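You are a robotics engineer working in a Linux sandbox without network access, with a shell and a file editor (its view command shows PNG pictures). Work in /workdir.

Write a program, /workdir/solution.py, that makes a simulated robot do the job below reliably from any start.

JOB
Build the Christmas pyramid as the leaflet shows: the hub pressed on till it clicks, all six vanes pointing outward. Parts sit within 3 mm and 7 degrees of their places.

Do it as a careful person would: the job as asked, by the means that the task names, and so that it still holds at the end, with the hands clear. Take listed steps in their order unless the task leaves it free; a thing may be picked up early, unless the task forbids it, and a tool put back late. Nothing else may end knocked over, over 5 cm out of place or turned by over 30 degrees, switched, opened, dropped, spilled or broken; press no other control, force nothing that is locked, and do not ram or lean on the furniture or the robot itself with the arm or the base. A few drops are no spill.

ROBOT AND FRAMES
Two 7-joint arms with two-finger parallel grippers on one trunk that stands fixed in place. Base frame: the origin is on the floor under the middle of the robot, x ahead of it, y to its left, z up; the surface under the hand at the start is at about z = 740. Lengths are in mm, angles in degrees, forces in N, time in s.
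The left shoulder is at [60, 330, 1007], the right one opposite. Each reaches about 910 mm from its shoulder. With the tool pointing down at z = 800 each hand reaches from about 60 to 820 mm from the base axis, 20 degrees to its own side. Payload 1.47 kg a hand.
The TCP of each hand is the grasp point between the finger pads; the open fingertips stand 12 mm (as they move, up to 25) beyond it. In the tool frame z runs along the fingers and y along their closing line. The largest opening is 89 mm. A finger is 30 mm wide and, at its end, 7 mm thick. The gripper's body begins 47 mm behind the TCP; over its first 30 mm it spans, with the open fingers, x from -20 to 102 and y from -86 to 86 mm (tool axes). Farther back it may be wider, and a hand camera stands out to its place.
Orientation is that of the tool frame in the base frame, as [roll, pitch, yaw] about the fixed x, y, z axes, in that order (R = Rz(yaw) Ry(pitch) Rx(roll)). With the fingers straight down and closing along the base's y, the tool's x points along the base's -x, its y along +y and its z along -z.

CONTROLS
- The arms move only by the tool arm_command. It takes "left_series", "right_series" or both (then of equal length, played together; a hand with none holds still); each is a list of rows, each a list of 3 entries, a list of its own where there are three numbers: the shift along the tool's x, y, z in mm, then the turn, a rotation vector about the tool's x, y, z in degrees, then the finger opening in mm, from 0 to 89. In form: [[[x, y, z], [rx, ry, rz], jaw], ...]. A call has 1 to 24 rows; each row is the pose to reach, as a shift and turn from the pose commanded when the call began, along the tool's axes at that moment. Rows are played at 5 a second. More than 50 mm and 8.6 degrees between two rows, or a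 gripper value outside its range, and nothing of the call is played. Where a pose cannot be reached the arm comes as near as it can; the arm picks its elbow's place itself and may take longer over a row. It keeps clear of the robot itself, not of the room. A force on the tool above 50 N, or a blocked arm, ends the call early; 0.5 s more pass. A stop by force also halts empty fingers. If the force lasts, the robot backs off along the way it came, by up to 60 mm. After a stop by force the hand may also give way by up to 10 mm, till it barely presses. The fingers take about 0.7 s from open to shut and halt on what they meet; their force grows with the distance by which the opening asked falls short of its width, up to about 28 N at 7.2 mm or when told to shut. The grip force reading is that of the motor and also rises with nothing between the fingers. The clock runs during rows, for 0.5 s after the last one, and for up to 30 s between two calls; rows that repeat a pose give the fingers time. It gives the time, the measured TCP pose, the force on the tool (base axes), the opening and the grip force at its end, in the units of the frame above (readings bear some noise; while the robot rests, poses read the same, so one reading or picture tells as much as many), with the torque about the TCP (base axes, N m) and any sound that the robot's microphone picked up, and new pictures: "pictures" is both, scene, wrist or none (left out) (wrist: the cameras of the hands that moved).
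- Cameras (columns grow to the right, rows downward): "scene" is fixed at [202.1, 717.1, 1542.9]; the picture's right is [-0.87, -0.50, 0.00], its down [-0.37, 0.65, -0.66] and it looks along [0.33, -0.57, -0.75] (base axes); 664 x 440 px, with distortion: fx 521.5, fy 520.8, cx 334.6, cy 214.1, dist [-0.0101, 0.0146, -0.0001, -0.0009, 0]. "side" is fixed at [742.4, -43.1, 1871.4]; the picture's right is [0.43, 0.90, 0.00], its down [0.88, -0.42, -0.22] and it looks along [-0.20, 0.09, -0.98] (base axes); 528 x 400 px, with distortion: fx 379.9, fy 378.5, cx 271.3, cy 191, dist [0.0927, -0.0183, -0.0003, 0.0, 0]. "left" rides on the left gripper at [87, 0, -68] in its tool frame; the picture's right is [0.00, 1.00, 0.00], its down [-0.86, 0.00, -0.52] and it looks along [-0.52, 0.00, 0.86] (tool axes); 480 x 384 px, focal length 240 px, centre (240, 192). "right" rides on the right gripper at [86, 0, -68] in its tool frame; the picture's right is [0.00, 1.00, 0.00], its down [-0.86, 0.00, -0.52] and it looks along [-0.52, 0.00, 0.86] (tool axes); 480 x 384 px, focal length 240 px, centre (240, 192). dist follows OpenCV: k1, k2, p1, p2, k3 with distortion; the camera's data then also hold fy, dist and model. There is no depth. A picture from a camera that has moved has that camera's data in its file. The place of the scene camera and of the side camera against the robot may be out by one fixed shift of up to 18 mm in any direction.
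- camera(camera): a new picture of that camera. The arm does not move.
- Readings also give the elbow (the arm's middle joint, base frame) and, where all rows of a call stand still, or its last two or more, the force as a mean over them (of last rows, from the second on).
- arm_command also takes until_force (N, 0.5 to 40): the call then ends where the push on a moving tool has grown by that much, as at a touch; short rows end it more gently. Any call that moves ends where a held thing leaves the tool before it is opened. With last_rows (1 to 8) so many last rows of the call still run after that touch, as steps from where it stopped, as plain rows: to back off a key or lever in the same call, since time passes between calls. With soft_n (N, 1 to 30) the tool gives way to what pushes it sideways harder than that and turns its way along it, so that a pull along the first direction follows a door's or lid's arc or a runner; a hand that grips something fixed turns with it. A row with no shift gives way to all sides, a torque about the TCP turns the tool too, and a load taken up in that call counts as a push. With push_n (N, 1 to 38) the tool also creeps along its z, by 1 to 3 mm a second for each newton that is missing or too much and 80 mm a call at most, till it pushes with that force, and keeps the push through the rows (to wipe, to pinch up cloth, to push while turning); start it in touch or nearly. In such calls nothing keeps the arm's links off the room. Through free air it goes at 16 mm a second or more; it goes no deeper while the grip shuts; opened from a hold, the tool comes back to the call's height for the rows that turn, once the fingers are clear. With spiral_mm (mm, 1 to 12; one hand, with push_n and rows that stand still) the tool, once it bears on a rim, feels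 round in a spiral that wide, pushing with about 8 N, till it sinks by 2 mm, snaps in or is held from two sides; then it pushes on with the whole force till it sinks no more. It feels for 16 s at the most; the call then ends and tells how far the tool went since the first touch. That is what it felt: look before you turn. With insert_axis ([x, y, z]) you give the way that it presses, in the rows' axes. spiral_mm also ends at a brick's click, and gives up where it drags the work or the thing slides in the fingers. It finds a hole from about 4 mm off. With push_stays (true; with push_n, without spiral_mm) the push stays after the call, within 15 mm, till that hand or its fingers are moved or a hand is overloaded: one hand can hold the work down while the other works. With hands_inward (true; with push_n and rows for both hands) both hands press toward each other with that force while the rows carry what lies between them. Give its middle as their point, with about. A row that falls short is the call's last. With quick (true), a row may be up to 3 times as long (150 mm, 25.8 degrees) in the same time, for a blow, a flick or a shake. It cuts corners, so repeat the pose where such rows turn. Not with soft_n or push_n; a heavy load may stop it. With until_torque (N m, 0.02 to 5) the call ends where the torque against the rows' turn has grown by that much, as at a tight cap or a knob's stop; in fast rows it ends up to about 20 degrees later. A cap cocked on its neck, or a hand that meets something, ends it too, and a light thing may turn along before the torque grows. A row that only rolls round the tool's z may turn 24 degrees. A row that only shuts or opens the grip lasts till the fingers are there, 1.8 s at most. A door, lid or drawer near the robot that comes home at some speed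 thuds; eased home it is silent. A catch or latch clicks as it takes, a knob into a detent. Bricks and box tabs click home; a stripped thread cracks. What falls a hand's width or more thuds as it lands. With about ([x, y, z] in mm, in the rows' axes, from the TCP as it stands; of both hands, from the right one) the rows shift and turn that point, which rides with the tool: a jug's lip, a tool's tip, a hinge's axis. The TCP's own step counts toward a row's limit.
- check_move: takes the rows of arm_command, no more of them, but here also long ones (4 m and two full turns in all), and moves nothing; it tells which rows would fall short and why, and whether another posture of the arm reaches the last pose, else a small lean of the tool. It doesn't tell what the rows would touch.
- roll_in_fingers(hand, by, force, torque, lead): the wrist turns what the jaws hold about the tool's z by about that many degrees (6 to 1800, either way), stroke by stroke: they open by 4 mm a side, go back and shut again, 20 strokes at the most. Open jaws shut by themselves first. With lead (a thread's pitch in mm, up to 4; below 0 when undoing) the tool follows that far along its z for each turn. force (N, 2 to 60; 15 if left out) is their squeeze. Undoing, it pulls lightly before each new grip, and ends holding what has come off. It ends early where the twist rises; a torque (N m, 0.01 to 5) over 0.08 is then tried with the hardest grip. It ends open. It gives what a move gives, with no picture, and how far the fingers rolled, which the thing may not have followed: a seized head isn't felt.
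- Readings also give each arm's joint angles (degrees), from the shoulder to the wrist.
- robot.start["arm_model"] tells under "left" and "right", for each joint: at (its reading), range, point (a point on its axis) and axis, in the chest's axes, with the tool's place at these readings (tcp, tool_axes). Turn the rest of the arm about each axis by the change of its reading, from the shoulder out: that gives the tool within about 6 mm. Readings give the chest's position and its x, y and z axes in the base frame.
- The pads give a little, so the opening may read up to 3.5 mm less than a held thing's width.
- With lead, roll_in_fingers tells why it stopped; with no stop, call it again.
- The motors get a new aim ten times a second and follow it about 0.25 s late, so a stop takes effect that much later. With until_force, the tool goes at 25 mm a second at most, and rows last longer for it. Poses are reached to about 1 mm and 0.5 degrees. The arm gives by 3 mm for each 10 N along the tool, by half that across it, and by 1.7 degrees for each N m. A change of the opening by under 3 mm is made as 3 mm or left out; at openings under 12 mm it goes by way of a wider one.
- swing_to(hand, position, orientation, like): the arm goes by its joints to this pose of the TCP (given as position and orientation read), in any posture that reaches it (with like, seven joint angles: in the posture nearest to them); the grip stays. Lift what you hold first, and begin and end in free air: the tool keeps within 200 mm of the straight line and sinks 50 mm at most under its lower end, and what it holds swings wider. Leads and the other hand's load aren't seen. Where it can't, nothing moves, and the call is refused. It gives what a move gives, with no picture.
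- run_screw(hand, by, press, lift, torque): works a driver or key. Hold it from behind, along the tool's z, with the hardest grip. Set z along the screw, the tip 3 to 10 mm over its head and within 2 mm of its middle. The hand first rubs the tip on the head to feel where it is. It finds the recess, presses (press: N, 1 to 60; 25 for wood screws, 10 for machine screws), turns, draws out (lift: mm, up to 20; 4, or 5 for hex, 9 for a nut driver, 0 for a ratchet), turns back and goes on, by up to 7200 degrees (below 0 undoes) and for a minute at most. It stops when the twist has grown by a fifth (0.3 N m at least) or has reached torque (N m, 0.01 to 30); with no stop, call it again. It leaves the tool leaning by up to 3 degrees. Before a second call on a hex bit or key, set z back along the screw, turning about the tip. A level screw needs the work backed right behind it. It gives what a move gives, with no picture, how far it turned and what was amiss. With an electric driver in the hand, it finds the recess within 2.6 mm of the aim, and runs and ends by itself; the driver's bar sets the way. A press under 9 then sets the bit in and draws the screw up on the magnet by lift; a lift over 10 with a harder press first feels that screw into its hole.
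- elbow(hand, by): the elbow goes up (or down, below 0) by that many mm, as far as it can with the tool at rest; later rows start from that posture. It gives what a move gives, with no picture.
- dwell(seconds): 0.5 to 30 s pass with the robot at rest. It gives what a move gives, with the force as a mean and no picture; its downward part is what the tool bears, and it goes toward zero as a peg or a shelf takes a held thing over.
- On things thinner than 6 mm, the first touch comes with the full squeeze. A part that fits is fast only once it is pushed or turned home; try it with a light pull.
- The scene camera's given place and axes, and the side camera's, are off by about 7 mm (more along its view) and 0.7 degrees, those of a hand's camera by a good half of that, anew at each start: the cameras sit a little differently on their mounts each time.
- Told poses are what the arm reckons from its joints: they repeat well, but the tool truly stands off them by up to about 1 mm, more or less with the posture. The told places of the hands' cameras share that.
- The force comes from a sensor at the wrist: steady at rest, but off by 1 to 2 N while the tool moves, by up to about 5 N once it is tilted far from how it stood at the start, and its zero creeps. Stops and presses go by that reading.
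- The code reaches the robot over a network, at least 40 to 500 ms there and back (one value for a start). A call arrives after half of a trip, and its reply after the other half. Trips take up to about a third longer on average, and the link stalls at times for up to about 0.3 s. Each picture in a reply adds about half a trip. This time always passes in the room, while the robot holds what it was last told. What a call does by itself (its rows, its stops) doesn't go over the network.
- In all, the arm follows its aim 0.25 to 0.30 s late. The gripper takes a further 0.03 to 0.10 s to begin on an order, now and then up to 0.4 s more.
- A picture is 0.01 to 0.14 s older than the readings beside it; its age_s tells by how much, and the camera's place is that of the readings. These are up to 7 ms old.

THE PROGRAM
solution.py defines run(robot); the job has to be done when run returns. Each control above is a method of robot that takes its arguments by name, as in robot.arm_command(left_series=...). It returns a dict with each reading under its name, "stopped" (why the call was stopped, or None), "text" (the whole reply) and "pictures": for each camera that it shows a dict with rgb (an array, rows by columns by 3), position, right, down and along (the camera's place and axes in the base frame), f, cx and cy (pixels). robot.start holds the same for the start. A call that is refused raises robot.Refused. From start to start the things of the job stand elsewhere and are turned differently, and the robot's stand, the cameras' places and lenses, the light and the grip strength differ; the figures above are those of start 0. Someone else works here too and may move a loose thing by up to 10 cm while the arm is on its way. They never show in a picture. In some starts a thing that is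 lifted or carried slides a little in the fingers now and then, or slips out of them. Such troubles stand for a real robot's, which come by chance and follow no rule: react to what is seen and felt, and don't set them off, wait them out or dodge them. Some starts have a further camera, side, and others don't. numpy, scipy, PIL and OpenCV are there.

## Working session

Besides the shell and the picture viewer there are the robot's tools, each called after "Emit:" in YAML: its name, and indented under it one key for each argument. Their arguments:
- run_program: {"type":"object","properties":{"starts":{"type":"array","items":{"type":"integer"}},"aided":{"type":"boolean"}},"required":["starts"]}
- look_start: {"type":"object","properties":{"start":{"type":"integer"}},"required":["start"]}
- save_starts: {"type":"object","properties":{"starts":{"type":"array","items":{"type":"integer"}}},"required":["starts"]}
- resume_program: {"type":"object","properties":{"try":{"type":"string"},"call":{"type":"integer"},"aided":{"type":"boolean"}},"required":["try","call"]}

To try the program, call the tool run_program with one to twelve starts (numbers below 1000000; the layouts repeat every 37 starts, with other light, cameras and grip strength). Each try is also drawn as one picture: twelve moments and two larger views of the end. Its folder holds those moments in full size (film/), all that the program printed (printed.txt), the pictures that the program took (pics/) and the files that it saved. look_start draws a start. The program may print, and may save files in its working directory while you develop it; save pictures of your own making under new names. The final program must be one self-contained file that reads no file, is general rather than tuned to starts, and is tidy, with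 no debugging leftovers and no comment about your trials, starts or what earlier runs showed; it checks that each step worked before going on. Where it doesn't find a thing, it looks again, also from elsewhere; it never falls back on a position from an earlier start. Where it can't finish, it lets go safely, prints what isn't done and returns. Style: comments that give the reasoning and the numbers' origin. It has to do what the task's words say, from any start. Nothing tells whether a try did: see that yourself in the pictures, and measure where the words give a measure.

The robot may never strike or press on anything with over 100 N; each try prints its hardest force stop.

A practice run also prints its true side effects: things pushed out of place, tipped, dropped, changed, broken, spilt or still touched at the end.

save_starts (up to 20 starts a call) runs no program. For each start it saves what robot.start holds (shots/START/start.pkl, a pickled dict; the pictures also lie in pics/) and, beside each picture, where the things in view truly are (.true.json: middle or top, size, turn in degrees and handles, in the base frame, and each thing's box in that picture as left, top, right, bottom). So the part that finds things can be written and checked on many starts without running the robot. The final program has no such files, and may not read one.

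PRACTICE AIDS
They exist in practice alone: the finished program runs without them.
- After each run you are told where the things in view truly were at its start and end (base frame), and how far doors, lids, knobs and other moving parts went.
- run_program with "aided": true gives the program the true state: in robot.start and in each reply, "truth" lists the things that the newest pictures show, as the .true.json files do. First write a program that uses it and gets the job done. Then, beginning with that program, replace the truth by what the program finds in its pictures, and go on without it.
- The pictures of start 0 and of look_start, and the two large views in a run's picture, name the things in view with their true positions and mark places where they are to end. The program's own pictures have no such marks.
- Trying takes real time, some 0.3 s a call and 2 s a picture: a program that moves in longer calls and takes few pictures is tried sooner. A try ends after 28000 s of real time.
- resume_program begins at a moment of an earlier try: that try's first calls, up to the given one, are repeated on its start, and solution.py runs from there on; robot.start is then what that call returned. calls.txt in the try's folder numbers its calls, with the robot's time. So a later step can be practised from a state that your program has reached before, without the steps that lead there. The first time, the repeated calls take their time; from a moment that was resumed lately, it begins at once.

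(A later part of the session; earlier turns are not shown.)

```bash
cd /workdir && cat src/p8_skills.py
```

```text
# ---------------------------------------------------------------------------------------------
# Picking up, handing over, putting in
# ---------------------------------------------------------------------------------------------

TOUCH = 4.0  # a push of this much is a touch; the sensor errs by up to 2 N while the tool moves
# How far from the model's outline edges are sought, round by round, in pixels.
WIDE, COARSE, FINE = (24, 16, 10, 6, 3, 2), (14, 9, 5, 3, 2), (5, 3, 2, 2)
# Where else to try a hole than where it is seen. The parts' chamfers catch it from about 1.2 mm off.
HOPS = [0 * Z] * 2 + [1.4 * heading(a) for a in (0, 180, 90, 270)] + [2.4 * heading(a) for a in (45, 225, 135, 315)]


def off_square(eyes, target, other_eye):
    """Rates eyes by how nearly they look at the target from the same side as another, or from across."""
    return sum(1.5 * (unit((eyes - target) * axes) @ unit((other_eye - target) * axes)) ** 2 for axes in (1, X + Y))


def turned_like(kind, seat, at):
    """The seat's pose, turned about its axis as near to the part's pose as the part's likeness allows."""
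    local = inv(seat) @ at
    yaw = np.degrees(np.arctan2(local[1, 0] - local[0, 1], local[0, 0] + local[1, 1]))
    period = PERIOD[kind]
    return seat @ turn((period * round(yaw / period) if period else yaw) * Z)


class Picker(Planner):
    """The moves that take a part into the fingers, each with the looks that go with it."""

    def lose(self, part, why):
        self.forget(part)
        raise Mishap(f'the {part.kind} {why}')

    def check_neighbours(self, views, place):
        if self.review(views, square_round(place, 180)):
            raise Mishap('something is no longer where it was')

    def confirm(self, part, view):
        """Measures a loose part in a new view. Its older views count too, as long as they agree."""
        screens = screens_of(self.things, part)
        fresh = max((fit([view], [self.body_of(part)], screens, reaches, spacing=3)[0] for reaches in (FINE, COARSE)), key=merit)
        log('  confirm', part.kind, 'merit %.2f' % merit(fresh), 'moved %.1f' % differ(part.kind, fresh.at, part.at))
        # Before a ground of its own colour a part shows few edges; they will do if they are where they were.
        least = 0.2 if differ(part.kind, fresh.at, part.at) < 2.5 else 0.35
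        if not self.shows(part.kind, fresh, [view], [thing for thing in self.things if thing is not part], least):
            self.lose(part, 'is not where it was')
        agree = differ(part.kind, fresh.at, part.at) < 7
        part.views = [view] + part.views[:4] * int(agree)
        bodies = [fit(part.views, [self.body_of(Thing(part.kind, at))], screens, FINE, slack=0.6, spacing=3)[0]
                  for at in [fresh.at] + look_alikes(part.kind, fresh.at) * (not part.close)]
        # A look-alike has to be clearly better than the pose that earlier views have chosen.
        body = max(bodies, key=lambda body: merit(body) + 0.03 * (body is bodies[0]))
        log('   ', np.round([merit(b) for b in bodies], 2), 'unsure %.2f' % body.unsure(part.shape.middle), np.round(apply(body.at, part.shape.middle), 1), 'tilt %.1f' % angle(body.at[:3, 2], Z))
        part.at = body.at

    def get_ready(self, hold):
        """Brings the open hand before the part and measures it. Tells whether the plan still fits."""
        arm, part, end = hold.arm, hold.part, hold.end
        part.at = end.at
        if arm.jaw != hold.grip.opening:
            arm.set_jaw(hold.grip.opening)
        self.make_room(arm, end.postures)
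        if not part.close:
            eyes = eyes_round(part.middle, (130 + part.shape.radius,), (45, 65, 85))
            costs = 0.7 * off_square(eyes, part.middle, (end.ready @ arm.mount.at)[:3, 3])
            view = self.look_from(arm, eyes, part.middle, costs, sights=apply(part.at, part.shape.centres),
                                  hand_side=-0.7 * end.tool[:3, 0])
            if view:
                self.confirm(part, view)
                self.check_neighbours([view], part.middle)
        if differ(part.kind, part.at, end.at) < 6:
            self.travel(arm, end.postures[1], end.ready)
            self.confirm(part, self.snap(arm))
        part.close = True
        return (differ(part.kind, part.at, end.at) < 6
                and self.obstacles(part).hand_gap(part.at @ hold.grasp, hold.grip.opening) > -1)

    @staticmethod
    def reach_in(arm, tool, way_out):
        """Brings the open fingers round a part, slowly for the last 5 mm. Tells whether they got there."""
        start = arm.at
        arm.move(pose(max((start - tool)[:3, 3] @ way_out - 5, 20) * way_out) @ tool)
        arm.move(pose(5 * way_out) @ tool, step=5, until_force=TOUCH + 2)
        if not arm.stopped:
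            arm.move(tool, step=1.2, until_force=TOUCH)
        short = apart(arm.at, tool)[0]
        log('  reach_in short %.1f' % short, np.round(arm.force, 1))
        if short > 2.5:
            arm.move(start)
        elif arm.stopped:
            arm.shift(0.6 * way_out)
        return short <= 2.5

    @staticmethod
    def pinch(arm, grip):
        """Shuts the fingers. Tells whether they halt at the part's width, less what the pads give."""
        arm.set_jaw(0)
        log('  pinch width %.1f of %.1f' % (arm.width, grip.width), np.round(arm.force, 1))
        return max(grip.width - 3.5, 0.35 * grip.width) < arm.width < grip.width + 2.5

    @staticmethod
    def take(hold, part):
        """Notes the part as held. The fingers have drawn it into their middle plane."""
        arm = hold.arm
        in_hand = inv(arm.at) @ part.at
        in_hand = pose(-apply(in_hand, hold.grip.patch.mean(0))[1] * Y) @ in_hand
        arm.held, arm.in_hand, arm.gripped, arm.hold = part, in_hand, in_hand, hold
        part.at, part.seat, part.square = arm.at @ in_hand, None, False

    def pick_up(self, hold):
        arm, part, end = hold.arm, hold.part, hold.end
        part.close, part.views = False, []
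        if not self.reach_in(arm, part.at @ hold.grasp, end.way_out):
            raise Mishap(f'the fingers met something on their way to the {part.kind}')
        if not self.pinch(arm, hold.grip):
            self.let_go(arm, hold.grip.opening, end.way_out)
            raise Mishap(f'the fingers missed the {part.kind}')
        self.take(hold, part)
        arm.shift(20 * Z, step=4)
        arm.shift((end.rise - 20) * Z)
        self.check_held(arm)

    @staticmethod
    def let_go(arm, opening, way_out):
        arm.held = None
        arm.set_jaw(opening)
        arm.shift(BACK * way_out, step=8)

    @staticmethod
    def held_body(arm, slid=False):
        """A held part is as it was gripped, unless it has slid; that it does in the plane of the pads."""
        body = Body(arm.held.shape, arm.at @ arm.gripped, (3, 0.7, 3, 1.5, 7, 1.5) if slid else (0.6, 0.4, 0.6, 0.7, 0.9, 0.7),
                    inv(arm.gripped) @ pose((fingertip(arm.width) - 10) * Z))
        body.at = arm.held.at.copy()
        body.shape_in = lambda view: None if view.earlier else body.shape
        return body

    def check_fingers(self, arm):
        if arm.emptied:
            part, arm.held = arm.held, None
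            self.lose(part, 'has slipped out of the fingers')

    def measure(self, views, things, reaches, arm=None, doubt=1.0):
        """Measures built things together, and with them the part that an arm holds. Returns the bodies."""
        def attempt(held, reaches, doubt):
            return fit(views, [self.body_of(thing, doubt) for thing in things] + held, screens, reaches, slack, spacing=3)

        def held(slid=False):
            return [self.held_body(arm, slid)] if arm else []

        screens = screens_of(self.things, *things, arm and arm.held)
        slack = [0.3 if view.mount is views[0].mount else 1.0 for view in views]
        bodies = attempt(held(), reaches, doubt)
        if min(map(merit, bodies[:len(things)]), default=1) < 0.65:
            # A touch may have tipped a support as far as the play in its hole lets it.
            bodies = max(bodies, attempt(held(), WIDE, 2.0), key=lambda found: sum(map(merit, found)) + 0.05 * (found is bodies))
        if arm and merit(bodies[-1]) < 0.7:
            # That the part has slid is believed only if it makes a clearly better fit.
            slid = attempt(held(slid=True), COARSE, 1.5)
            if merit(slid[-1]) < 0.55:
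                slid = max(slid, attempt([self.seek_in_fingers(arm, views)], FINE, 1.5), key=lambda found: merit(found[-1]))
            if merit(slid[-1]) > max(merit(bodies[-1]) + 0.17, 0.5):
                log('  SLID %.2f -> %.2f' % (merit(bodies[-1]), merit(slid[-1])), np.round(slid[-1].strayed(), 1))
                bodies, arm.gripped = slid, inv(arm.at) @ slid[-1].at
        for thing, body in zip(things, bodies):
            if merit(body) > 0.35:
                self.update(thing, body.at)
        if arm and merit(bodies[-1]) > 0.35:
            arm.held.at, arm.in_hand = bodies[-1].at, inv(arm.at) @ bodies[-1].at
        return bodies

    def seek_in_fingers(self, arm, views):
        """The best fit of the held part from many guesses of how it has slid and turned."""
        bodies = []
        for step in itertools.product((-6, 0, 6), (0,), (0, 7), (0,), (-30, -14, 0, 14, 30), (0,)):
            body = self.held_body(arm, slid=True)
            body.nudge(np.array(step))
            body.guess = body.at
            bodies += fit(views, [body], screens_of(self.things, arm.held), (12, 7, 3, 2), slack=1.0, spacing=5)
        return max(bodies, key=merit)

    def check_held(self, arm, views=None):
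        self.check_fingers(arm)
        body = self.measure(views or [self.snap(arm)], [], FINE, arm)[0]
        log('  held merit %.2f' % merit(body), np.round(body.strayed(), 1), 'width %.1f' % arm.width)

    def hand_over(self, giver, place, meeting):
        """The taker measures the part in the giver's fingers and grips it; only then does the giver let go."""
        taker, part, grip = place.arm, giver.held, giver.hold.grip
        self.make_room(giver, meeting.postures[0])
        self.travel(giver, meeting.postures[0][0], meeting.tools[0][0])
        if taker.jaw != place.grip.opening:
            taker.set_jaw(place.grip.opening)
        self.travel(taker, meeting.postures[1][1], meeting.tools[1][1], others_yield=False)
        self.check_held(giver, [self.snap(giver), self.snap(taker)])
        if not self.hands_fit(giver.at, grip, part.at @ meeting.grasp, place.grip, 1.2):
            raise Mishap(f'the {part.kind} has slid, and the hands no longer fit round it')
        taker.move(part.at @ meeting.grasp @ pose(-40 * Z))
        # Now the part is measured as the taker reckons, which is not quite as the giver does.
        body = fit([self.snap(taker), self.snap(giver)], [Body(part.shape, part.at, (3, 3, 3, 1.5, 1.5, 1.5))],
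                   screens_of(self.things, part), COARSE, slack=1.2)[0]
        log('  taker sees %.2f' % merit(body), np.round(body.strayed(), 1))
        tool = body.at @ meeting.grasp
        taken = merit(body) > 0.35 and self.reach_in(taker, tool, -tool[:3, 2]) and self.pinch(taker, place.grip)
        leaver, opening = (giver, grip.release) if taken else (taker, place.grip.opening)
        if taken:
            giver.held, part.at = None, body.at
            self.take(place, part)
        if leaver.jaw != opening:
            leaver.set_jaw(opening)
        leaver.move(leaver.at @ pose(-30 * Z), step=6, rest=0)
        leaver.move(leaver.at @ pose((30 - STAND_OFF) * Z))
        if not taken:
            raise Mishap(f'the other hand did not get hold of the {part.kind}')
        self.check_held(taker, [self.snap(taker), self.snap(giver)])

    def lay_down(self, arm):
        """Puts the held part on the table, so that it can be taken another way."""
        part, hold = arm.held, self.resting_place(arm)
        if hold is None:
            raise Mishap(f'there is no room to put the {part.kind} down')
        log('  lay_down at', np.round(hold.end.at[:3, 3]))
        self.make_room(arm, hold.end.postures)
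        self.travel(arm, hold.end.postures[2], hold.end.top)
        self.check_held(arm)
        tool = hold.end.at @ inv(arm.in_hand)
        arm.move(pose(6 * Z) @ tool, step=6, until_force=TOUCH)
        if not arm.stopped:
            arm.move(pose(-5 * Z) @ tool, step=0.8, until_force=TOUCH - 1)
        self.let_go(arm, hold.grip.opening, hold.end.way_out)


class Work:
    """One try at putting a held part into its seat."""

    def __init__(self, hold, supports):
        self.arm, self.part, self.grasp, self.end, self.seat = hold.arm, hold.part, hold.grasp, hold.end, hold.end.seat
        self.supports = supports  # what the part meets on its way into the seat
        self.watched = False  # whether the free hand looks on
        self.earlier = []  # views of the supports that still hold, as nothing has been touched since
        self.entered = False  # whether the part is so far in that it is not to be drawn out again
        self.rest_force = np.zeros(3)


class Fitter(Picker):
    """The moves that put a held part into its seat, while the free hand watches from the side."""

    def supports(self, seat):
        kinds = {'bar': ('base', 'post', 'spindle'), 'hub': ('spindle', 'bar')}.get(seat.kind, (seat.host,))
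        return [thing for kind in kinds for thing in self.built(kind)]

    def mouths(self, seat):
        """Points round the places where a part first meets its supports."""
        places = [(0, 0, seat.depth)] + [(x, 0, PEG_HEIGHT) for x in (POST_X, -POST_X) if seat.kind == 'bar']
        return apply(self.seat_pose(seat), np.vstack([ring(4, 1, sides=4) + place for place in places]))

    def post_watch(self, work):
        """Sends the free hand to where it sees the hole from the side, and returns its picture."""
        arm, helper, seat = work.arm, self.other(work.arm), work.seat
        mouth = self.seat_pose(seat)[:3, 3] + seat.depth * Z
        hover = pose((seat.depth + HOVER) * Z) @ work.end.tool
        eyes = eyes_round(mouth, (125, 170, 230, 310), (12, 24, 37, 50))
        costs = (off_square(eyes, mouth, (hover @ arm.mount.at)[:3, 3])
                 + norm(eyes - mouth) / 70 + 1.2 * np.abs(unit(eyes - mouth)[:, 2] - 0.5))
        sights = np.vstack([self.mouths(seat), mouth + np.outer((HOVER + 3, HOVER + 12), Z)])
        if helper.jaw != OPEN:
            helper.set_jaw(OPEN)
        view = self.look_from(helper, eyes, mouth + 10 * Z, costs, sights=sights, keep_off=work.end.postures,
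                              screens=[*arm.screens(hover), (HOUSING, hover)])
        work.watched = view is not None
        return view

    def peek(self, work):
        """Where the part will hide its hole from the hand's own camera, the hand first looks past it on both sides."""
        def hides(tool):
            eye = (tool @ arm.mount.at)[:3, 3]
            return hidden(eye, self.mouths(work.seat), [(work.part.shape, tool @ arm.in_hand), *arm.screens(tool)]).mean() > 0.2

        arm, helper, top = work.arm, self.other(work.arm), work.arm.at
        if not hides(pose((work.seat.depth + HOVER) * Z) @ work.end.tool):
            return
        obstacles, across = self.obstacles(), np.cross(Z, heading(azimuth((top @ arm.mount.at)[:3, 3] - work.end.at[:3, 3])))
        for side in (across, -across):
            far = next((far for far in range(15, 70, 5) if not hides(pose(far * side) @ top)), None)
            tools = [pose(share * (far + 5) * side) @ top for share in (0, 0.33, 0.67, 1)] if far else [top]
            postures = straight_postures(arm.chain, tools, arm.joints)
            if far and postures is not None:
                balls = arm.chain.balls(postures)
                if self.gaps_along(arm, tools, balls, obstacles).min() > 3 and arm_gaps(balls, helper.chain.balls(helper.joints)).min() > 8:
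                    arm.move(tools[-1], step=15)
                    view = self.snap(arm)
                    view.earlier, view.screens = True, [*view.screens, (work.part.shape, work.part.at)]
                    work.earlier.append(view)
        if work.earlier:
            arm.move(top, step=15)
        log('  peeks', len(work.earlier))

    def both_views(self, work):
        return [self.snap(work.arm)] + ([self.snap(self.other(work.arm))] if work.watched else [])

    def check_supports(self, work, bodies):
        """Gives up a support whose outline is in view but does not lie on edges."""
        for thing, body in zip(work.supports, bodies):
            if body.support < 0.3 and body.length > 120:
                self.lose(thing, 'is not where it was')

    def check_work(self, work, reaches=FINE, doubt=0.3):
        """Measures the held part together with what it goes into."""
        arm = work.arm
        self.check_fingers(arm)
        bodies = self.measure(self.both_views(work) + work.earlier, work.supports, reaches, arm, doubt)
        log('  work', np.round([merit(b) for b in bodies], 2), 'unsure %.2f %.2f' % (bodies[-1].unsure(0 * Z), max(b.unsure(apply(inv(b.at), self.mouths(work.seat)[0])) for b in bodies[:-1])),
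            'slip', np.round(bodies[-1].strayed(), 1), 'h %.1f' % self.height(work))
        if not work.entered:
            self.check_supports(work, bodies)
            distance, degrees = apart(inv(arm.in_hand), work.grasp)
            if distance > 6 or degrees > 7:
                raise Mishap(f'the {work.part.kind} has slid in the fingers')

    def target(self, work, height):
        """The part's pose at a height over its seat. The bar goes by the rod first, and then by the pegs."""
        goal = turned_like(work.part.kind, self.seat_pose(work.seat), work.part.at)
        if work.part.kind == 'bar':
            pegs = np.array([apply(post.at, 150 * Z) for post in self.built('post')])
            middle = apply(self.built('spindle')[0].at, 186 * Z) if height > 30 else pegs.mean(0)
            goal = turned_like('bar', pose((*middle[:2], goal[2, 3])) @ turn(azimuth(pegs[0] - pegs[1]) * Z), work.part.at)
        return goal @ pose(height * Z)

    def height(self, work):
        return apply(inv(self.seat_pose(work.seat)), work.part.at[:3, 3])[2]

    def line_up(self, work, height, hop=0 * Z):
        goal = self.target(work, height)
        log('  line_up off', np.round(apply(inv(goal), work.part.at[:3, 3]), 1), np.round(rotvec(inv(goal) @ work.part.at), 1))
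        work.arm.come_down(pose(hop) @ goal @ inv(work.arm.in_hand))

    def lower(self, work, height, force):
        """Lowers the part by feel, at 5 mm a second, to a height over its seat, and measures it there."""
        work.arm.shift((height - self.height(work)) * self.seat_pose(work.seat)[:3, 2], step=1.0, until_force=force)
        log('  lower to %.1f got %.1f' % (height, self.height(work)), np.round(work.arm.force, 1))
        if work.part.kind != 'bar':
            work.earlier = []  # the posts stand firm, but the rotor tips and turns at a touch
        self.check_work(work)

    def thread(self, work, mouth, floor):
        """Gets the part into the mouth of its hole and on toward the floor, both given as heights over the seat."""
        arm, foot = work.arm, work.part.at[:3, 3]
        # The pads bear a twist of about 0.2 N m; the bar meets its pegs 74 mm from them.
        lever = POST_X if work.part.kind == 'bar' else norm((apply(arm.at, (fingertip(arm.width) - 10) * Z) - foot)[:2])
        force = float(np.clip(200 / max(lever, 1), TOUCH, 7))
        # One camera tells least about places along its own line of sight, so the first hops go that way.
        sight = turn(azimuth(foot - (arm.at @ arm.mount.at)[:3, 3]) * Z)
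        self.line_up(work, mouth + 8)
        self.check_work(work)
        for hop in HOPS:
            self.line_up(work, mouth + 2.5, apply(sight, hop))
            work.rest_force = arm.force
            self.lower(work, floor, force)
            if self.height(work) < mouth - 3.5:
                return
            arm.shift(4 * Z, step=2)
        raise Mishap(f'the {work.part.kind} does not find its hole')

    def press(self, work, floor, force):
        """Gives way sideways, by the arm's 0.15 mm for each N, and then pushes on."""
        work.arm.shift(0.15 * (work.arm.force - work.rest_force) * (1, 1, 0))
        self.lower(work, floor, force)

    def press_home(self, arm, down, most):
        """Pushes on by a few newtons at a time until a click is heard, and then takes the push off."""
        start, rest = arm.at, arm.force
        for _ in range(25):
            pushed = (arm.at - start)[:3, 3] @ down
            log('   push %.1f' % pushed, np.round(arm.force - rest, 1))
            if arm.clicked or pushed > most or (rest - arm.force) @ down > 36:
                break
            arm.shift(1.5 * down, step=0.5)
        arm.shift(-0.3 * max((rest - arm.force) @ down, 0) * down, step=2)  # the arm gives 0.3 mm for each N

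    def insert(self, work):
        """Brings the held part from over its hole into its seat."""
        kind, mouth = work.part.kind, work.seat.depth
        work.arm.clicked = False
        if kind == 'bar':
            self.thread(work, mouth, 29)
            if self.height(work) > 32:
                self.press(work, 29, 12)
            # The rod now goes where the bar takes it.
            mouth, work.supports = PEG_HEIGHT, [thing for thing in work.supports if thing.kind != 'spindle']
        self.thread(work, mouth, -2)
        work.entered = True
        if kind == 'hub':
            self.press_home(work.arm, -self.seat_pose(work.seat)[:3, 2], self.height(work) + 4)
            work.part.clicked = work.arm.clicked
        for force in (12, 18) * (kind != 'hub'):
            if self.height(work) > 1.5:
                self.press(work, -4, force)

    def put_in(self, hold):
        work = Work(hold, self.supports(hold.end.seat))
        arm, part, end, seat = work.arm, work.part, work.end, work.seat
        helper, planned = self.other(arm), self.seat_pose(seat)
        view = self.post_watch(work)
        if view:
            bodies = self.measure([view], work.supports, COARSE, doubt=0.6)
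            log('  host', np.round([merit(b) for b in bodies], 2), np.round(bodies[0].strayed(), 1), 'eye', np.round(view.eye - end.at[:3, 3]))
            self.check_supports(work, bodies)
            self.check_neighbours([view], planned[:3, 3])
            if apart(planned, self.seat_pose(seat))[0] > 8:
                return
        stood = helper.at
        self.travel(arm, end.postures[2], end.top)
        if apart(helper.at, stood)[0] > 5 or not view:
            self.post_watch(work)
        self.peek(work)
        arm.move(self.target(work, seat.depth + HOVER + 12) @ inv(arm.in_hand), step=10)
        self.check_work(work, COARSE, 1.0)
        self.insert(work)
        part.seat = seat
        self.let_go(arm, hold.grip.release, end.way_out)
        self.check_seated(part, self.both_views(work))
        self.failed = []

    def check_seated(self, part, views):
        """Measures a part in its seat; where that leaves a doubt, the hands look from other sides too."""
        seat = part.seat
        for again in (False, True):
            if again:
                views = views + self.look_round(part.middle, 2, (150, 220), (25, 45, 65), apply(part.at, part.shape.centres))
            body = self.measure(views, [*self.supports(seat), part], FINE)[-1]
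            local = inv(turned_like(part.kind, self.seat_pose(seat), part.at)) @ part.at
            log('  seated merit %.2f' % merit(body), np.round(local[:3, 3], 1), np.round(rotvec(local), 1))
            if merit(body) > 0.45 - 0.1 * again and self.sits(part.kind, part.at, seat):
                part.square = part.kind in ('post', 'bar') and part.tilt < 1.5
                return
        self.lose(part, 'is not in its seat')


# ---------------------------------------------------------------------------------------------
# The job
# ---------------------------------------------------------------------------------------------

class Builder(Fitter):
    """Takes one step at a time, each chosen from how things then stand, so a mishap just leads to other steps."""

    def fetch(self, kind):
        """Picks up a part. Where none can go straight to a seat, one is fetched to be put down elsewhere."""
        picks = [hold for part in self.all_of(kind) if not part.seat for hold in self.picks(part)]
        plan = self.plan(picks, kind)
        if plan:
            log(kind, 't=%.0f cpu %.0f' % (self.robot.t, _time.process_time()), show(plan), np.round(plan.pick.part.middle), 'tilt %.0f' % plan.pick.part.tilt)
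        hold = plan.pick if plan else next((hold for hold in sorted(picks, key=lambda hold: hold.weakness + hold.least) if hold.end), None)
        if hold is None:
            raise Mishap(f'no {kind} can be gripped')
        self.trying = hold
        if self.get_ready(hold):
            self.pick_up(hold)

    def deliver(self, arm):
        self.check_fingers(arm)
        kind, plan = arm.held.kind, self.plan_from_hand(arm)
        log(' deliver', plan and show(plan))
        if plan is None:
            self.lay_down(arm)
            raise Mishap(f'the {kind} could not be brought to a seat as it was held')
        elif plan.meeting:
            self.trying = plan.place
            self.hand_over(arm, plan.place, plan.meeting)
        else:
            self.trying = plan.place
            self.put_in(plan.place)

    def back_off(self, arm):
        """Takes a hand out of a tight place: upward with a part, or else the roomiest way."""
        obstacles = self.obstacles()

        def gap(shift):
            tool = pose(shift) @ arm.at
            return min(obstacles.hand_gap(tool, arm.width), obstacles.load_gap(arm.held, tool @ arm.in_hand) if arm.held else ROOMY)

        if gap(0 * Z) < 12:
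            ways = [Z] if arm.held else [-arm.at[:3, 2], unit(Z - arm.at[:3, 2]), Z]
            arm.shift(BACK * max(ways, key=lambda way: sum(gap(way * far) for far in (5, 12, 25, BACK))), step=2, until_force=6)
            if arm.stopped and arm.held:
                # The part is caught, and pulling on would drag the work along.
                self.forget(arm.held)
                self.let_go(arm, arm.hold.grip.release, arm.hold.end.way_out)

    def recover(self):
        self.failed += filter(None, [self.trying])
        self.trying = None
        for arm in self.arms:
            if arm.held and arm.emptied:
                self.forget(arm.held)
                arm.held = None
            self.back_off(arm)
            if arm.held and not arm.emptied:
                self.check_held(arm)

    def undone(self):
        return [kind for kind in ORDER if len(self.built(kind)) < sum(seat.kind == kind for seat in SEATS)]

    def step(self):
        """Does the next thing that is due. Tells whether there is more to do."""
        holder = next((arm for arm in self.arms if arm.held), None)
        kind = next(iter(self.undone()), None)
        if kind is None:
            return False
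        if self.last_seen is not None or self.missing('base') or self.missing(kind):
            self.searches += 1
            log('search', [k for k in SHAPES if self.missing(k)])
            self.search(self.searches)
            log(' found; missing', [k for k in SHAPES if self.missing(k)])
            if self.missing('base') or self.missing(kind):
                raise Mishap(f'the {"base" if self.missing("base") else kind} is not to be found')
        elif holder and holder.held.kind == kind:
            self.deliver(holder)
        elif holder:
            self.lay_down(holder)
        else:
            self.fetch(kind)
        return True

    def build(self):
        self.trying, self.searches, mishaps = None, 0, 0
        self.first_look()
        for _ in range(150):
            try:
                if not self.step():
                    break
            except Mishap as mishap:
                log('MISHAP', mishap)
                mishaps += 1
                if mishaps > 8:
                    break
                self.recover()
        print(len([t for t in self.things if t.seat]), 'seated;', mishaps, 'mishaps')


def run(robot):
    Builder(robot).build()
```

Emit:
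run_program:
  starts: [2,22,5,7]

```text
start 2: the program ran to its end; ended at 1642 s after 1125 calls; force stops 0; side effects: none; picture: runs/015_start2/film.png
truly, at the start (base frame, mm): pyramid base middle [538.0, -6.0, 760.0], turned 158.0 degrees; platter spindle middle [644.0, 280.0, 833.0], turned 78.0 degrees; little fir middle [357.0, -134.0, 770.0], turned -145.0 degrees; little fir middle [347.0, 374.0, 770.0], turned -14.0 degrees; little fir middle [710.0, 190.0, 770.0], turned -10.0 degrees; turned post middle [483.0, 236.0, 822.0], turned -95.0 degrees; turned post middle [478.0, 176.0, 822.0], turned -95.0 degrees; red bridge bar middle [328.0, 32.0, 748.0], turned -64.0 degrees; red candle middle [379.0, 305.0, 781.0], turned -95.0 degrees; red candle middle [374.0, 245.0, 781.0], turned -95.0 degrees; red candle middle [368.0, 185.0, 781.0], turned -95.0 degrees; red candle middle [434.0, 300.0, 781.0], turned -95.0 degrees; wooden vane middle [453.0, -257.0, 768.0], turned -90.0 degrees; wooden vane middle [676.0, -417.0, 749.0], turned -171.0 degrees; wooden vane middle [583.0, -257.0, 768.0], turned -90.0 degrees; wooden vane middle [347.0, -404.0, 749.0], turned -136.0 degrees
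truly, at the end (base frame, mm): pyramid base middle [538.0, -6.0, 760.0], turned 158.0 degrees; platter spindle middle [538.0, -6.0, 839.0], turned 29.0 degrees; little fir middle [554.0, -35.0, 801.0], turned 101.0 degrees; little fir middle [554.0, 22.0, 801.0], turned 18.0 degrees; little fir middle [505.0, -6.0, 801.0], turned 79.0 degrees; turned post middle [469.0, 21.0, 824.0], turned -113.0 degrees; turned post middle [607.0, -34.0, 824.0], turned -122.0 degrees; red bridge bar middle [539.0, -6.0, 892.0], turned -22.0 degrees; red candle middle [502.0, 77.0, 802.0], turned 172.0 degrees; red candle middle [574.0, -89.0, 802.0], turned -135.0 degrees; red candle middle [621.0, 30.0, 802.0], turned -22.0 degrees; red candle middle [455.0, -42.0, 802.0], turned 179.0 degrees; wooden vane middle [553.0, -65.0, 956.0], turned -76.0 degrees; wooden vane middle [523.0, 53.0, 956.0], turned 104.0 degrees; wooden vane middle [582.0, 36.0, 956.0], turned 44.0 degrees; wooden vane middle [494.0, -49.0, 956.0], turned -136.0 degrees
18 seated; 4 mishaps

start 22: the program ran to its end; ended at 2092 s after 1166 calls; force stops 0; side effects: none; picture: runs/015_start22/film.png
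truly, at the start (base frame, mm): pyramid base middle [491.0, -101.0, 760.0], turned 140.0 degrees; platter spindle middle [546.0, 166.0, 838.0], turned -92.0 degrees; little fir middle [271.0, 209.0, 770.0], turned 22.0 degrees; little fir middle [224.0, -66.0, 770.0], turned -60.0 degrees; little fir middle [394.0, 351.0, 770.0], turned 9.0 degrees; turned post middle [459.0, 169.0, 822.0], turned -92.0 degrees; turned post middle [457.0, 109.0, 822.0], turned -92.0 degrees; red bridge bar middle [311.0, -47.0, 748.0], turned -100.0 degrees; red candle middle [351.0, 232.0, 781.0], turned -92.0 degrees; red candle middle [349.0, 172.0, 781.0], turned -92.0 degrees; red candle middle [347.0, 112.0, 781.0], turned -92.0 degrees; red candle middle [406.0, 230.0, 781.0], turned -92.0 degrees; wooden vane middle [703.0, -366.0, 749.0], turned -29.0 degrees; wooden vane middle [266.0, -384.0, 749.0], turned -51.0 degrees; wooden vane middle [533.0, -307.0, 768.0], turned -90.0 degrees; wooden vane middle [403.0, -437.0, 768.0], turned -90.0 degrees
truly, at the end (base frame, mm): pyramid base middle [491.0, -101.0, 760.0], turned 140.0 degrees; platter spindle middle [491.0, -101.0, 839.0], turned 18.0 degrees; little fir middle [459.0, -94.0, 801.0], turned -11.0 degrees; little fir middle [513.0, -77.0, 801.0], turned 29.0 degrees; little fir middle [501.0, -132.0, 801.0], turned 73.0 degrees; turned post middle [434.0, -54.0, 824.0], turned -106.0 degrees; turned post middle [548.0, -148.0, 824.0], turned 5.0 degrees; red bridge bar middle [491.0, -101.0, 892.0], turned -40.0 degrees; red candle middle [401.0, -109.0, 802.0], turned 164.0 degrees; red candle middle [482.0, -11.0, 802.0], turned -23.0 degrees; red candle middle [499.0, -191.0, 802.0], turned 151.0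 degrees; red candle middle [581.0, -93.0, 802.0], turned -71.0 degrees; wooden vane middle [517.0, -45.0, 956.0], turned 66.0 degrees; wooden vane middle [431.0, -107.0, 956.0], turned -174.0 degrees; wooden vane middle [552.0, -95.0, 956.0], turned 6.0 degrees; wooden vane middle [527.0, -151.0, 956.0], turned -54.0 degrees
18 seated; 2 mishaps

start 5: the program ran to its end; ended at 1335 s after 1010 calls; force stops 0; side effects: none; picture: runs/015_start5/film.png
truly, at the start (base frame, mm): pyramid base middle [627.0, -30.0, 760.0], turned -21.0 degrees; platter spindle middle [582.0, 393.0, 833.0], turned 81.0 degrees; little fir middle [477.0, 379.0, 770.0], turned 152.0 degrees; little fir middle [816.0, 230.0, 770.0], turned -2.0 degrees; little fir middle [623.0, 270.0, 780.0], turned -90.0 degrees; turned post middle [623.0, 210.0, 822.0], turned -90.0 degrees; turned post middle [623.0, 150.0, 822.0], turned -90.0 degrees; red bridge bar middle [438.0, 13.0, 748.0], turned -95.0 degrees; red candle middle [513.0, 270.0, 781.0], turned -90.0 degrees; red candle middle [513.0, 210.0, 781.0], turned -90.0 degrees; red candle middle [513.0, 150.0, 781.0], turned -90.0 degrees; red candle middle [568.0, 270.0, 781.0], turned -90.0 degrees; wooden vane middle [579.0, -192.0, 749.0], turned -10.0 degrees; wooden vane middle [753.0, -262.0, 760.0], turned -175.0 degrees; wooden vane middle [479.0, -345.0, 749.0], turned -132.0 degrees; wooden vane middle [577.0, -321.0, 760.0], turned 29.0 degrees
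truly, at the end (base frame, mm): pyramid base middle [627.0, -30.0, 760.0], turned -21.0 degrees; platter spindle middle [628.0, -30.0, 839.0], turned -80.0 degrees; little fir middle [648.0, -55.0, 801.0], turned -163.0 degrees; little fir middle [639.0, 1.0, 801.0], turned -81.0 degrees; little fir middle [595.0, -35.0, 802.0], turned 20.0 degrees; turned post middle [558.0, -4.0, 824.0], turned -114.0 degrees; turned post middle [696.0, -56.0, 824.0], turned -139.0 degrees; red bridge bar middle [627.0, -30.0, 892.0], turned -21.0 degrees; red candle middle [544.0, -67.0, 802.0], turned 131.0 degrees; red candle middle [664.0, -112.0, 802.0], turned -120.0 degrees; red candle middle [710.0, 7.0, 802.0], turned -112.0 degrees; red candle middle [590.0, 53.0, 802.0], turned 103.0 degrees; wooden vane middle [620.0, 30.0, 956.0], turned 98.0 degrees; wooden vane middle [636.0, -91.0, 956.0], turned -82.0 degrees; wooden vane middle [580.0, -68.0, 956.0], turned -142.0 degrees; wooden vane middle [677.0, 7.0, 956.0], turned 38.0 degrees
17 seated; 9 mishaps

start 7: the program ran to its end; ended at 1050 s after 852 calls; force stops 0; side effects: none; picture: runs/015_start7/film.png
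truly, at the start (base frame, mm): pyramid base middle [602.0, 112.0, 760.0], turned -86.0 degrees; platter spindle middle [687.0, 509.0, 833.0], turned -122.0 degrees; little fir middle [422.0, 470.0, 770.0], turned 168.0 degrees; little fir middle [605.0, 261.0, 770.0], turned -75.0 degrees; little fir middle [755.0, 202.0, 770.0], turned -31.0 degrees; turned post middle [637.0, 394.0, 822.0], turned -91.0 degrees; turned post middle [636.0, 334.0, 822.0], turned -91.0 degrees; red bridge bar middle [396.0, 333.0, 748.0], turned 102.0 degrees; red candle middle [527.0, 455.0, 781.0], turned -91.0 degrees; red candle middle [527.0, 395.0, 781.0], turned -91.0 degrees; red candle middle [526.0, 335.0, 781.0], turned -91.0 degrees; red candle middle [582.0, 454.0, 781.0], turned -91.0 degrees; wooden vane middle [840.0, -202.0, 749.0], turned 112.0 degrees; wooden vane middle [461.0, 184.0, 749.0], turned -63.0 degrees; wooden vane middle [527.0, -59.0, 759.0], turned -157.0 degrees; wooden vane middle [421.0, -152.0, 749.0], turned 148.0 degrees
truly, at the end (base frame, mm): pyramid base middle [602.0, 112.0, 760.0], turned -86.0 degrees; platter spindle middle [603.0, 112.0, 839.0], turned -145.0 degrees; little fir middle [584.0, 140.0, 802.0], turned -101.0 degrees; little fir middle [636.0, 115.0, 801.0], turned -79.0 degrees; little fir middle [589.0, 83.0, 801.0], turned 20.0 degrees; turned post middle [598.0, 186.0, 824.0], turned -104.0 degrees; turned post middle [607.0, 38.0, 824.0], turned -130.0 degrees; red bridge bar middle [603.0, 112.0, 892.0], turned 93.0 degrees; red candle middle [543.0, 45.0, 802.0], turned 104.0 degrees; red candle middle [535.0, 172.0, 802.0], turned -154.0 degrees; red candle middle [662.0, 180.0, 802.0], turned -45.0 degrees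; red candle middle [670.0, 52.0, 802.0], turned 115.0 degrees; wooden vane middle [840.0, -202.0, 749.0], turned 112.0 degrees; wooden vane middle [604.0, 173.0, 956.0], turned 91.0 degrees; wooden vane middle [658.0, 81.0, 955.0], turned -29.0 degrees; wooden vane middle [421.0, -152.0, 749.0], turned 148.0 degrees
16 seated; 9 mishaps
```

```bash
cd /workdir && cat src/p6_stock.py
```

```text
# ---------------------------------------------------------------------------------------------
# Knowing where everything is
# ---------------------------------------------------------------------------------------------

ORDER = ('spindle', 'fir', 'post', 'bar', 'candle', 'hub', 'vane')  # the leaflet's steps 2 to 8
TABLE_DEPTH = 690.0  # from the wall to the near edge, as measured; only used to aim the cameras


class Seat:
    """A place for a part on its host, and how far the part sinks into it (`depth`)."""

    def __init__(self, kind, host, place, depth, yaw=0.0):
        self.kind, self.host, self.depth = kind, host, depth
        self.on_host = pose(place) @ turn(yaw * Z)


# The yaws are those of the leaflet's view from above.
SEATS = [Seat('spindle', 'base', (0, 0, BASE_TOP - 18), 18, yaw=30),
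         *(Seat('fir', 'spindle', FIR_CIRCLE * heading(a) + (PLATTER_TOP - 10) * Z, 10) for a in (0, 120, 240)),
         *(Seat('post', 'base', (x, 0, BASE_TOP - 17), 17) for x in (POST_X, -POST_X)),
         Seat('bar', 'base', (0, 0, BASE_TOP + 120.5), 47.5),
         *(Seat('candle', 'base', (*cup, 26), 14) for cup in CUPS),
         Seat('hub', 'spindle', (0, 0, 176.3), 9.7, yaw=30),
         *(Seat('vane', 'hub', SLOT_CIRCLE * heading(a) + (HUB_TOP - 12) * Z, 12, yaw=a) for a in range(0, 360, 60))]


def off_seat(kind, at, seat):
    """How far a part is from a seat's pose, in mm and degrees; it may be turned as its likeness allows."""
    local = inv(seat) @ at
    period = PERIOD[kind] if kind in ('bar', 'vane') else 0
    yaw = abs((azimuth(local[:3, 0]) + period / 2) % period - period / 2) if period else 0
    return norm(apply(local, SHAPES[kind].middle) - SHAPES[kind].middle), np.hypot(angle(local[:3, 2], Z), yaw)


def coloured(kind, at, views, things=()):
    return cover(kind, at[None, :3, :3], at[None, :3, 3], views, [evidence(view, MAIN_COLOUR[kind], things) for view in views])[0]


def square_round(point, half):
    return point[:2] + [[-half], [half]]


def within(point, bounds):
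    return ((point[:2] > bounds[0]) & (point[:2] < bounds[1])).all()


def eyes_round(target, distances, elevations, step=20):
    return np.array([target + distance * (np.cos(up) * heading(a) + np.sin(up) * Z)
                     for distance in distances for up in np.radians(elevations) for a in range(0, 360, step)])


class Watcher(Mover):
    """Keeps the list of things true to what the cameras show."""

    def __init__(self, robot):
        super().__init__(robot)
        self.table, self.finger_views = None, {}
        self.last_seen = None  # where a thing was that has gone

    def all_of(self, kind):
        return [thing for thing in self.things if thing.kind == kind]

    def built(self, kind):
        return [thing for thing in self.all_of(kind) if thing.seat or kind in SLABS]

    def missing(self, kind):
        return (1 if kind in SLABS else sum(seat.kind == kind for seat in SEATS)) - len(self.all_of(kind))

    def host(self, seat):
        return next(iter(self.built(seat.host)), None)

    def seat_pose(self, seat):
        return self.host(seat).at @ seat.on_host

    def free_seats(self, kind):
        return [seat for seat in SEATS if seat.kind == kind and self.host(seat)
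                and not any(thing.seat is seat for thing in self.things)]

    def riders(self, host):
        return [thing for thing in self.things if thing.seat and self.host(thing.seat) is host]

    def update(self, thing, at):
        """Takes a new pose for a thing; what is built onto it goes along."""
        at = flat_on_table(at) if thing.kind in SLABS else squared(at)
        if thing.square:
            at = turn_onto(at[:3, 2], Z, apply(at, thing.shape.middle)) @ at
        for rider in self.riders(thing):
            self.update(rider, at @ inv(thing.at) @ rider.at)
        thing.at = at

    def forget(self, thing):
        for rider in self.riders(thing):
            self.forget(rider)
        if thing in self.things:
            self.things.remove(thing)
            self.last_seen = thing.middle

    @staticmethod
    def body_of(thing, doubt=1.0):
        """The thing as a body to measure, as free to move as its place lets it be."""
        yaw = 8 if PERIOD.get(thing.kind) else 0.1
        if thing.kind in SLABS:
            return Body(thing.shape, thing.at, doubt * np.array((4, 4, 1.5, 0.15, 0.15, 3)))
        if thing.seat:
            tilt = 0.25 if thing.square else 2
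            return Body(thing.shape, thing.at, doubt * np.array((2.5, 2.5, 2, tilt, tilt, yaw)), pose(5 * Z))
        tilt = 1 if thing.tilt < 3 else 4
        return Body(thing.shape, thing.at, (3, 3, 3, tilt, tilt, yaw))

    def calibrate(self):
        """Finds each hand camera's true place from the outlines of its own fingers at three openings."""
        views = []
        for opening in (25, 55, OPEN):
            rows = [[[0, 0, 0], [0, 0, 0], opening]] * 2
            reply = self.robot.arm_command(left_series=rows, right_series=rows, pictures='none')
            for arm in self.arms:
                arm.read(reply)
            for arm in self.arms:
                picture, width = self.robot.camera(camera=arm.side)['pictures'][arm.side], round(arm.width, 1)
                views.append(self.view_of(arm, picture))
                self.finger_views[View(picture, np.eye(4), arm.mount, [(links(width), np.eye(4))], arm.cloth)] = pads(width)
        self.fit_mounts([], [], (24, 16, 10, 6, 3, 2))
        return views[-2:]

    def fit_mounts(self, views, things, reaches):
        """The fingers fix a camera's place well but its aim less so; large things seen from all round fix that."""
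        fingers = Body(pads(OPEN), np.eye(4), np.full(6, 0.001))
        fingers.shape_in = self.finger_views.get
        bodies = [Body(thing.shape, thing.at, (5, 5, 0.5, 0.1, 0.1, 2)) for thing in things]
        for body in bodies:
            body.shape_in = dict.fromkeys(views, body.shape).get
        fit([*self.finger_views, *views], [fingers, *bodies], reaches=reaches,
            slack=[0.001] * len(self.finger_views) + [0.3] * len(views), mounts=[arm.mount for arm in self.arms])
        for thing, body in zip(things, bodies):
            self.update(thing, body.at)

    def look_or_clear(self, arm, *where, **wishes):
        """As look_from; if the other arm is in the way, it goes home first."""
        view = self.look_from(arm, *where, **wishes)
        if view is None and self.park(self.other(arm)):
            view = self.look_from(arm, *where, **wishes)
        return view

    def survey(self, shift=0.0):
        """Pictures of the whole table from 380 mm over it, each arm taking its own side.

        The gripper is held on a different side for each, which shows up errors in the camera's aim.
        """
        views, wall, middle = [], self.table[1, 0], self.table[:, 1].mean()
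        for arm in self.arms:
            out = np.sign(arm.chain.shoulder[1]) * Y
            if arm.jaw != OPEN and not arm.held:
                arm.set_jaw(OPEN)
            for before, aside, hand_side in ((420, 110, -out), (610, 120, -X), (610, 370, -X), (400, 380, out)):
                target = np.array([wall - before + 40 + shift, middle, TABLE]) + (aside + shift) * out
                eyes = [target + (-back, 0, 380) for back in (40, 120, 200)]
                views.append(self.look_or_clear(arm, eyes, target, (0, 1, 2), hand_side=1.5 * hand_side))
        return [view for view in views if view]

    def look_round(self, target, count, distances, elevations, sights=None):
        """Pictures of a place from sides that differ, each by whichever free hand has the better view."""
        views, eyes = [], eyes_round(target, distances, elevations, 30)
        free = [arm for arm in self.arms if not arm.held]
        for _ in range(count):
            costs = norm(eyes - target) / 150
            for view in views:
                costs = costs + 4 * ramp(unit(eyes - target) @ unit(view.eye - target), 0.3, 1)
            arm = min(free, key=lambda arm: next(self.viewpoints(arm, eyes, target, costs, sights), (np.inf,))[0])
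            if arm.jaw != OPEN:
                arm.set_jaw(OPEN)
            views += filter(None, [self.look_or_clear(arm, eyes, target, costs, sights=sights)])
        return views

    def search(self, turn_):
        """Looks for what is missing: round where it was last seen, and then over the whole table."""
        def sought():
            return any(self.missing(kind) for kind in (*ORDER, 'base'))

        if self.last_seen is not None:
            spot, self.last_seen = np.r_[self.last_seen[:2], TABLE + 30], None
            views = self.look_round(spot, 4, (330, 400), (50, 65, 80))
            bounds = np.clip(square_round(spot, 200), *self.table)
            self.review(views, bounds)
            self.find_missing(views, bounds)
            if sought():
                self.find_missing(views, bounds, top=TABLE + 230)
        if sought():
            views = self.survey(shift=(40, -40, 80, -80)[turn_ % 4])
            self.review(views, self.table)
            self.find_missing(views, self.table)
        self.last_seen = None

    def first_look(self):
        views = self.calibrate()
        self.table = find_table(views)
        if self.table is None:
            raise Mishap('the table is not to be seen')
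        self.wall = self.table[1, 0] - 150  # the leaflet's upper edge is some 100 mm from the wall
        views += self.survey()
        self.table = find_table(views)
        self.find_slabs(views)
        self.fit_mounts(views, [thing for thing in self.things if thing.kind != 'leaflet'], (6, 4, 3, 2, 2))
        self.find_missing(views, self.table)
        self.lowest = TABLE
        if not self.missing('leaflet'):
            self.wall = self.table[1, 0] - 10

    def find_slabs(self, views):
        for kind in ('leaflet', 'base', 'dark board', 'light board'):
            found = self.missing(kind) and find_slab(kind, views, self.things, self.table)
            if found:
                self.things.append(found)

    def find_seated(self, views):
        """Finds parts that are in their seats already."""
        for kind in ORDER:
            for seat in self.free_seats(kind):
                at = self.seat_pose(seat)
                near = best_views(views, apply(at, SHAPES[kind].middle), 4)
                if near and self.missing(kind):
                    body = best_fit(kind, [at], near, screens_of(self.things))
                    if self.shows(kind, body, near, self.things) and self.sits(kind, body.at, seat):
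                        self.things.append(Thing(kind, body.at, near))
                        self.things[-1].seat = seat

    def sits(self, kind, at, seat):
        distance, degrees = off_seat(kind, at, self.seat_pose(seat))
        return distance < 4 and degrees < 7

    @staticmethod
    def shows(kind, body, views, others, least=0.5):
        """Whether the body's outline lies on edges, and its colour within them where no other thing is."""
        return merit(body) > least and coloured(kind, body.at, views, others) > -0.1

    def review(self, views, bounds):
        """Forgets the things within bounds that the views show to be gone. Tells whether there were any."""
        count = len(self.things)
        for thing in [thing for thing in self.things if thing.kind != 'leaflet' and within(thing.middle, bounds)]:
            near = best_views(views, thing.middle, 3)
            others = [other for other in self.things if other is not thing]
            if not near or thing not in self.things or any(thing is arm.held for arm in self.arms):
                continue
            if thing.kind in SLABS or coloured(thing.kind, thing.at, near, others) < -0.3:
                body = fit(near, [self.body_of(thing)], screens_of(others), (6, 4, 2), slack=0.5, spacing=6)[0]
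                log('  review', thing.kind, 'support %.2f length %.0f' % (body.support, body.length))
                if body.support < 0.35 and body.length > (400 if thing.kind in SLABS else 40):
                    self.forget(thing)
        return len(self.things) < count

    def find_missing(self, views, bounds, top=TABLE + 60):
        self.find_slabs(views)
        self.find_seated(views)
        for kind in MAIN_COLOUR:
            if kind == 'post':
                self.find_posts_on_board(views)
            if self.missing(kind):
                self.things += find_parts(kind, self.missing(kind), views, self.things, bounds, top)

    def find_posts_on_board(self, views):
        """Posts have the light board's colour, so they are sought by their edges at its holes."""
        found = []
        for board, way, hole in itertools.product(self.all_of('light board') * bool(self.missing('post')), (1, -1), POST_HOLES):
            at = board.at @ pose((*np.multiply(way, hole), BOARD_TOP - POST_HOLE_DEPTH))
            near = best_views(views, apply(at, SHAPES['post'].middle), 5)
            if near:
                body = fit(near, [Body(SHAPES['post'], at, (1.5, 1.5, 1, 0.7, 0.7, 0.1))], screens_of(self.things), (4, 3, 2), 0.4, 3)[0]
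                found.append((merit(body), Thing('post', body.at, near)))
        for worth, post in sorted(found, key=lambda pair: -pair[0]):
            TRACE.append(('post', worth))
            if worth > 0.5 and self.missing('post') and all(norm(post.middle - other.middle) > 20 for other in self.all_of('post')):
                self.things.append(post)
```

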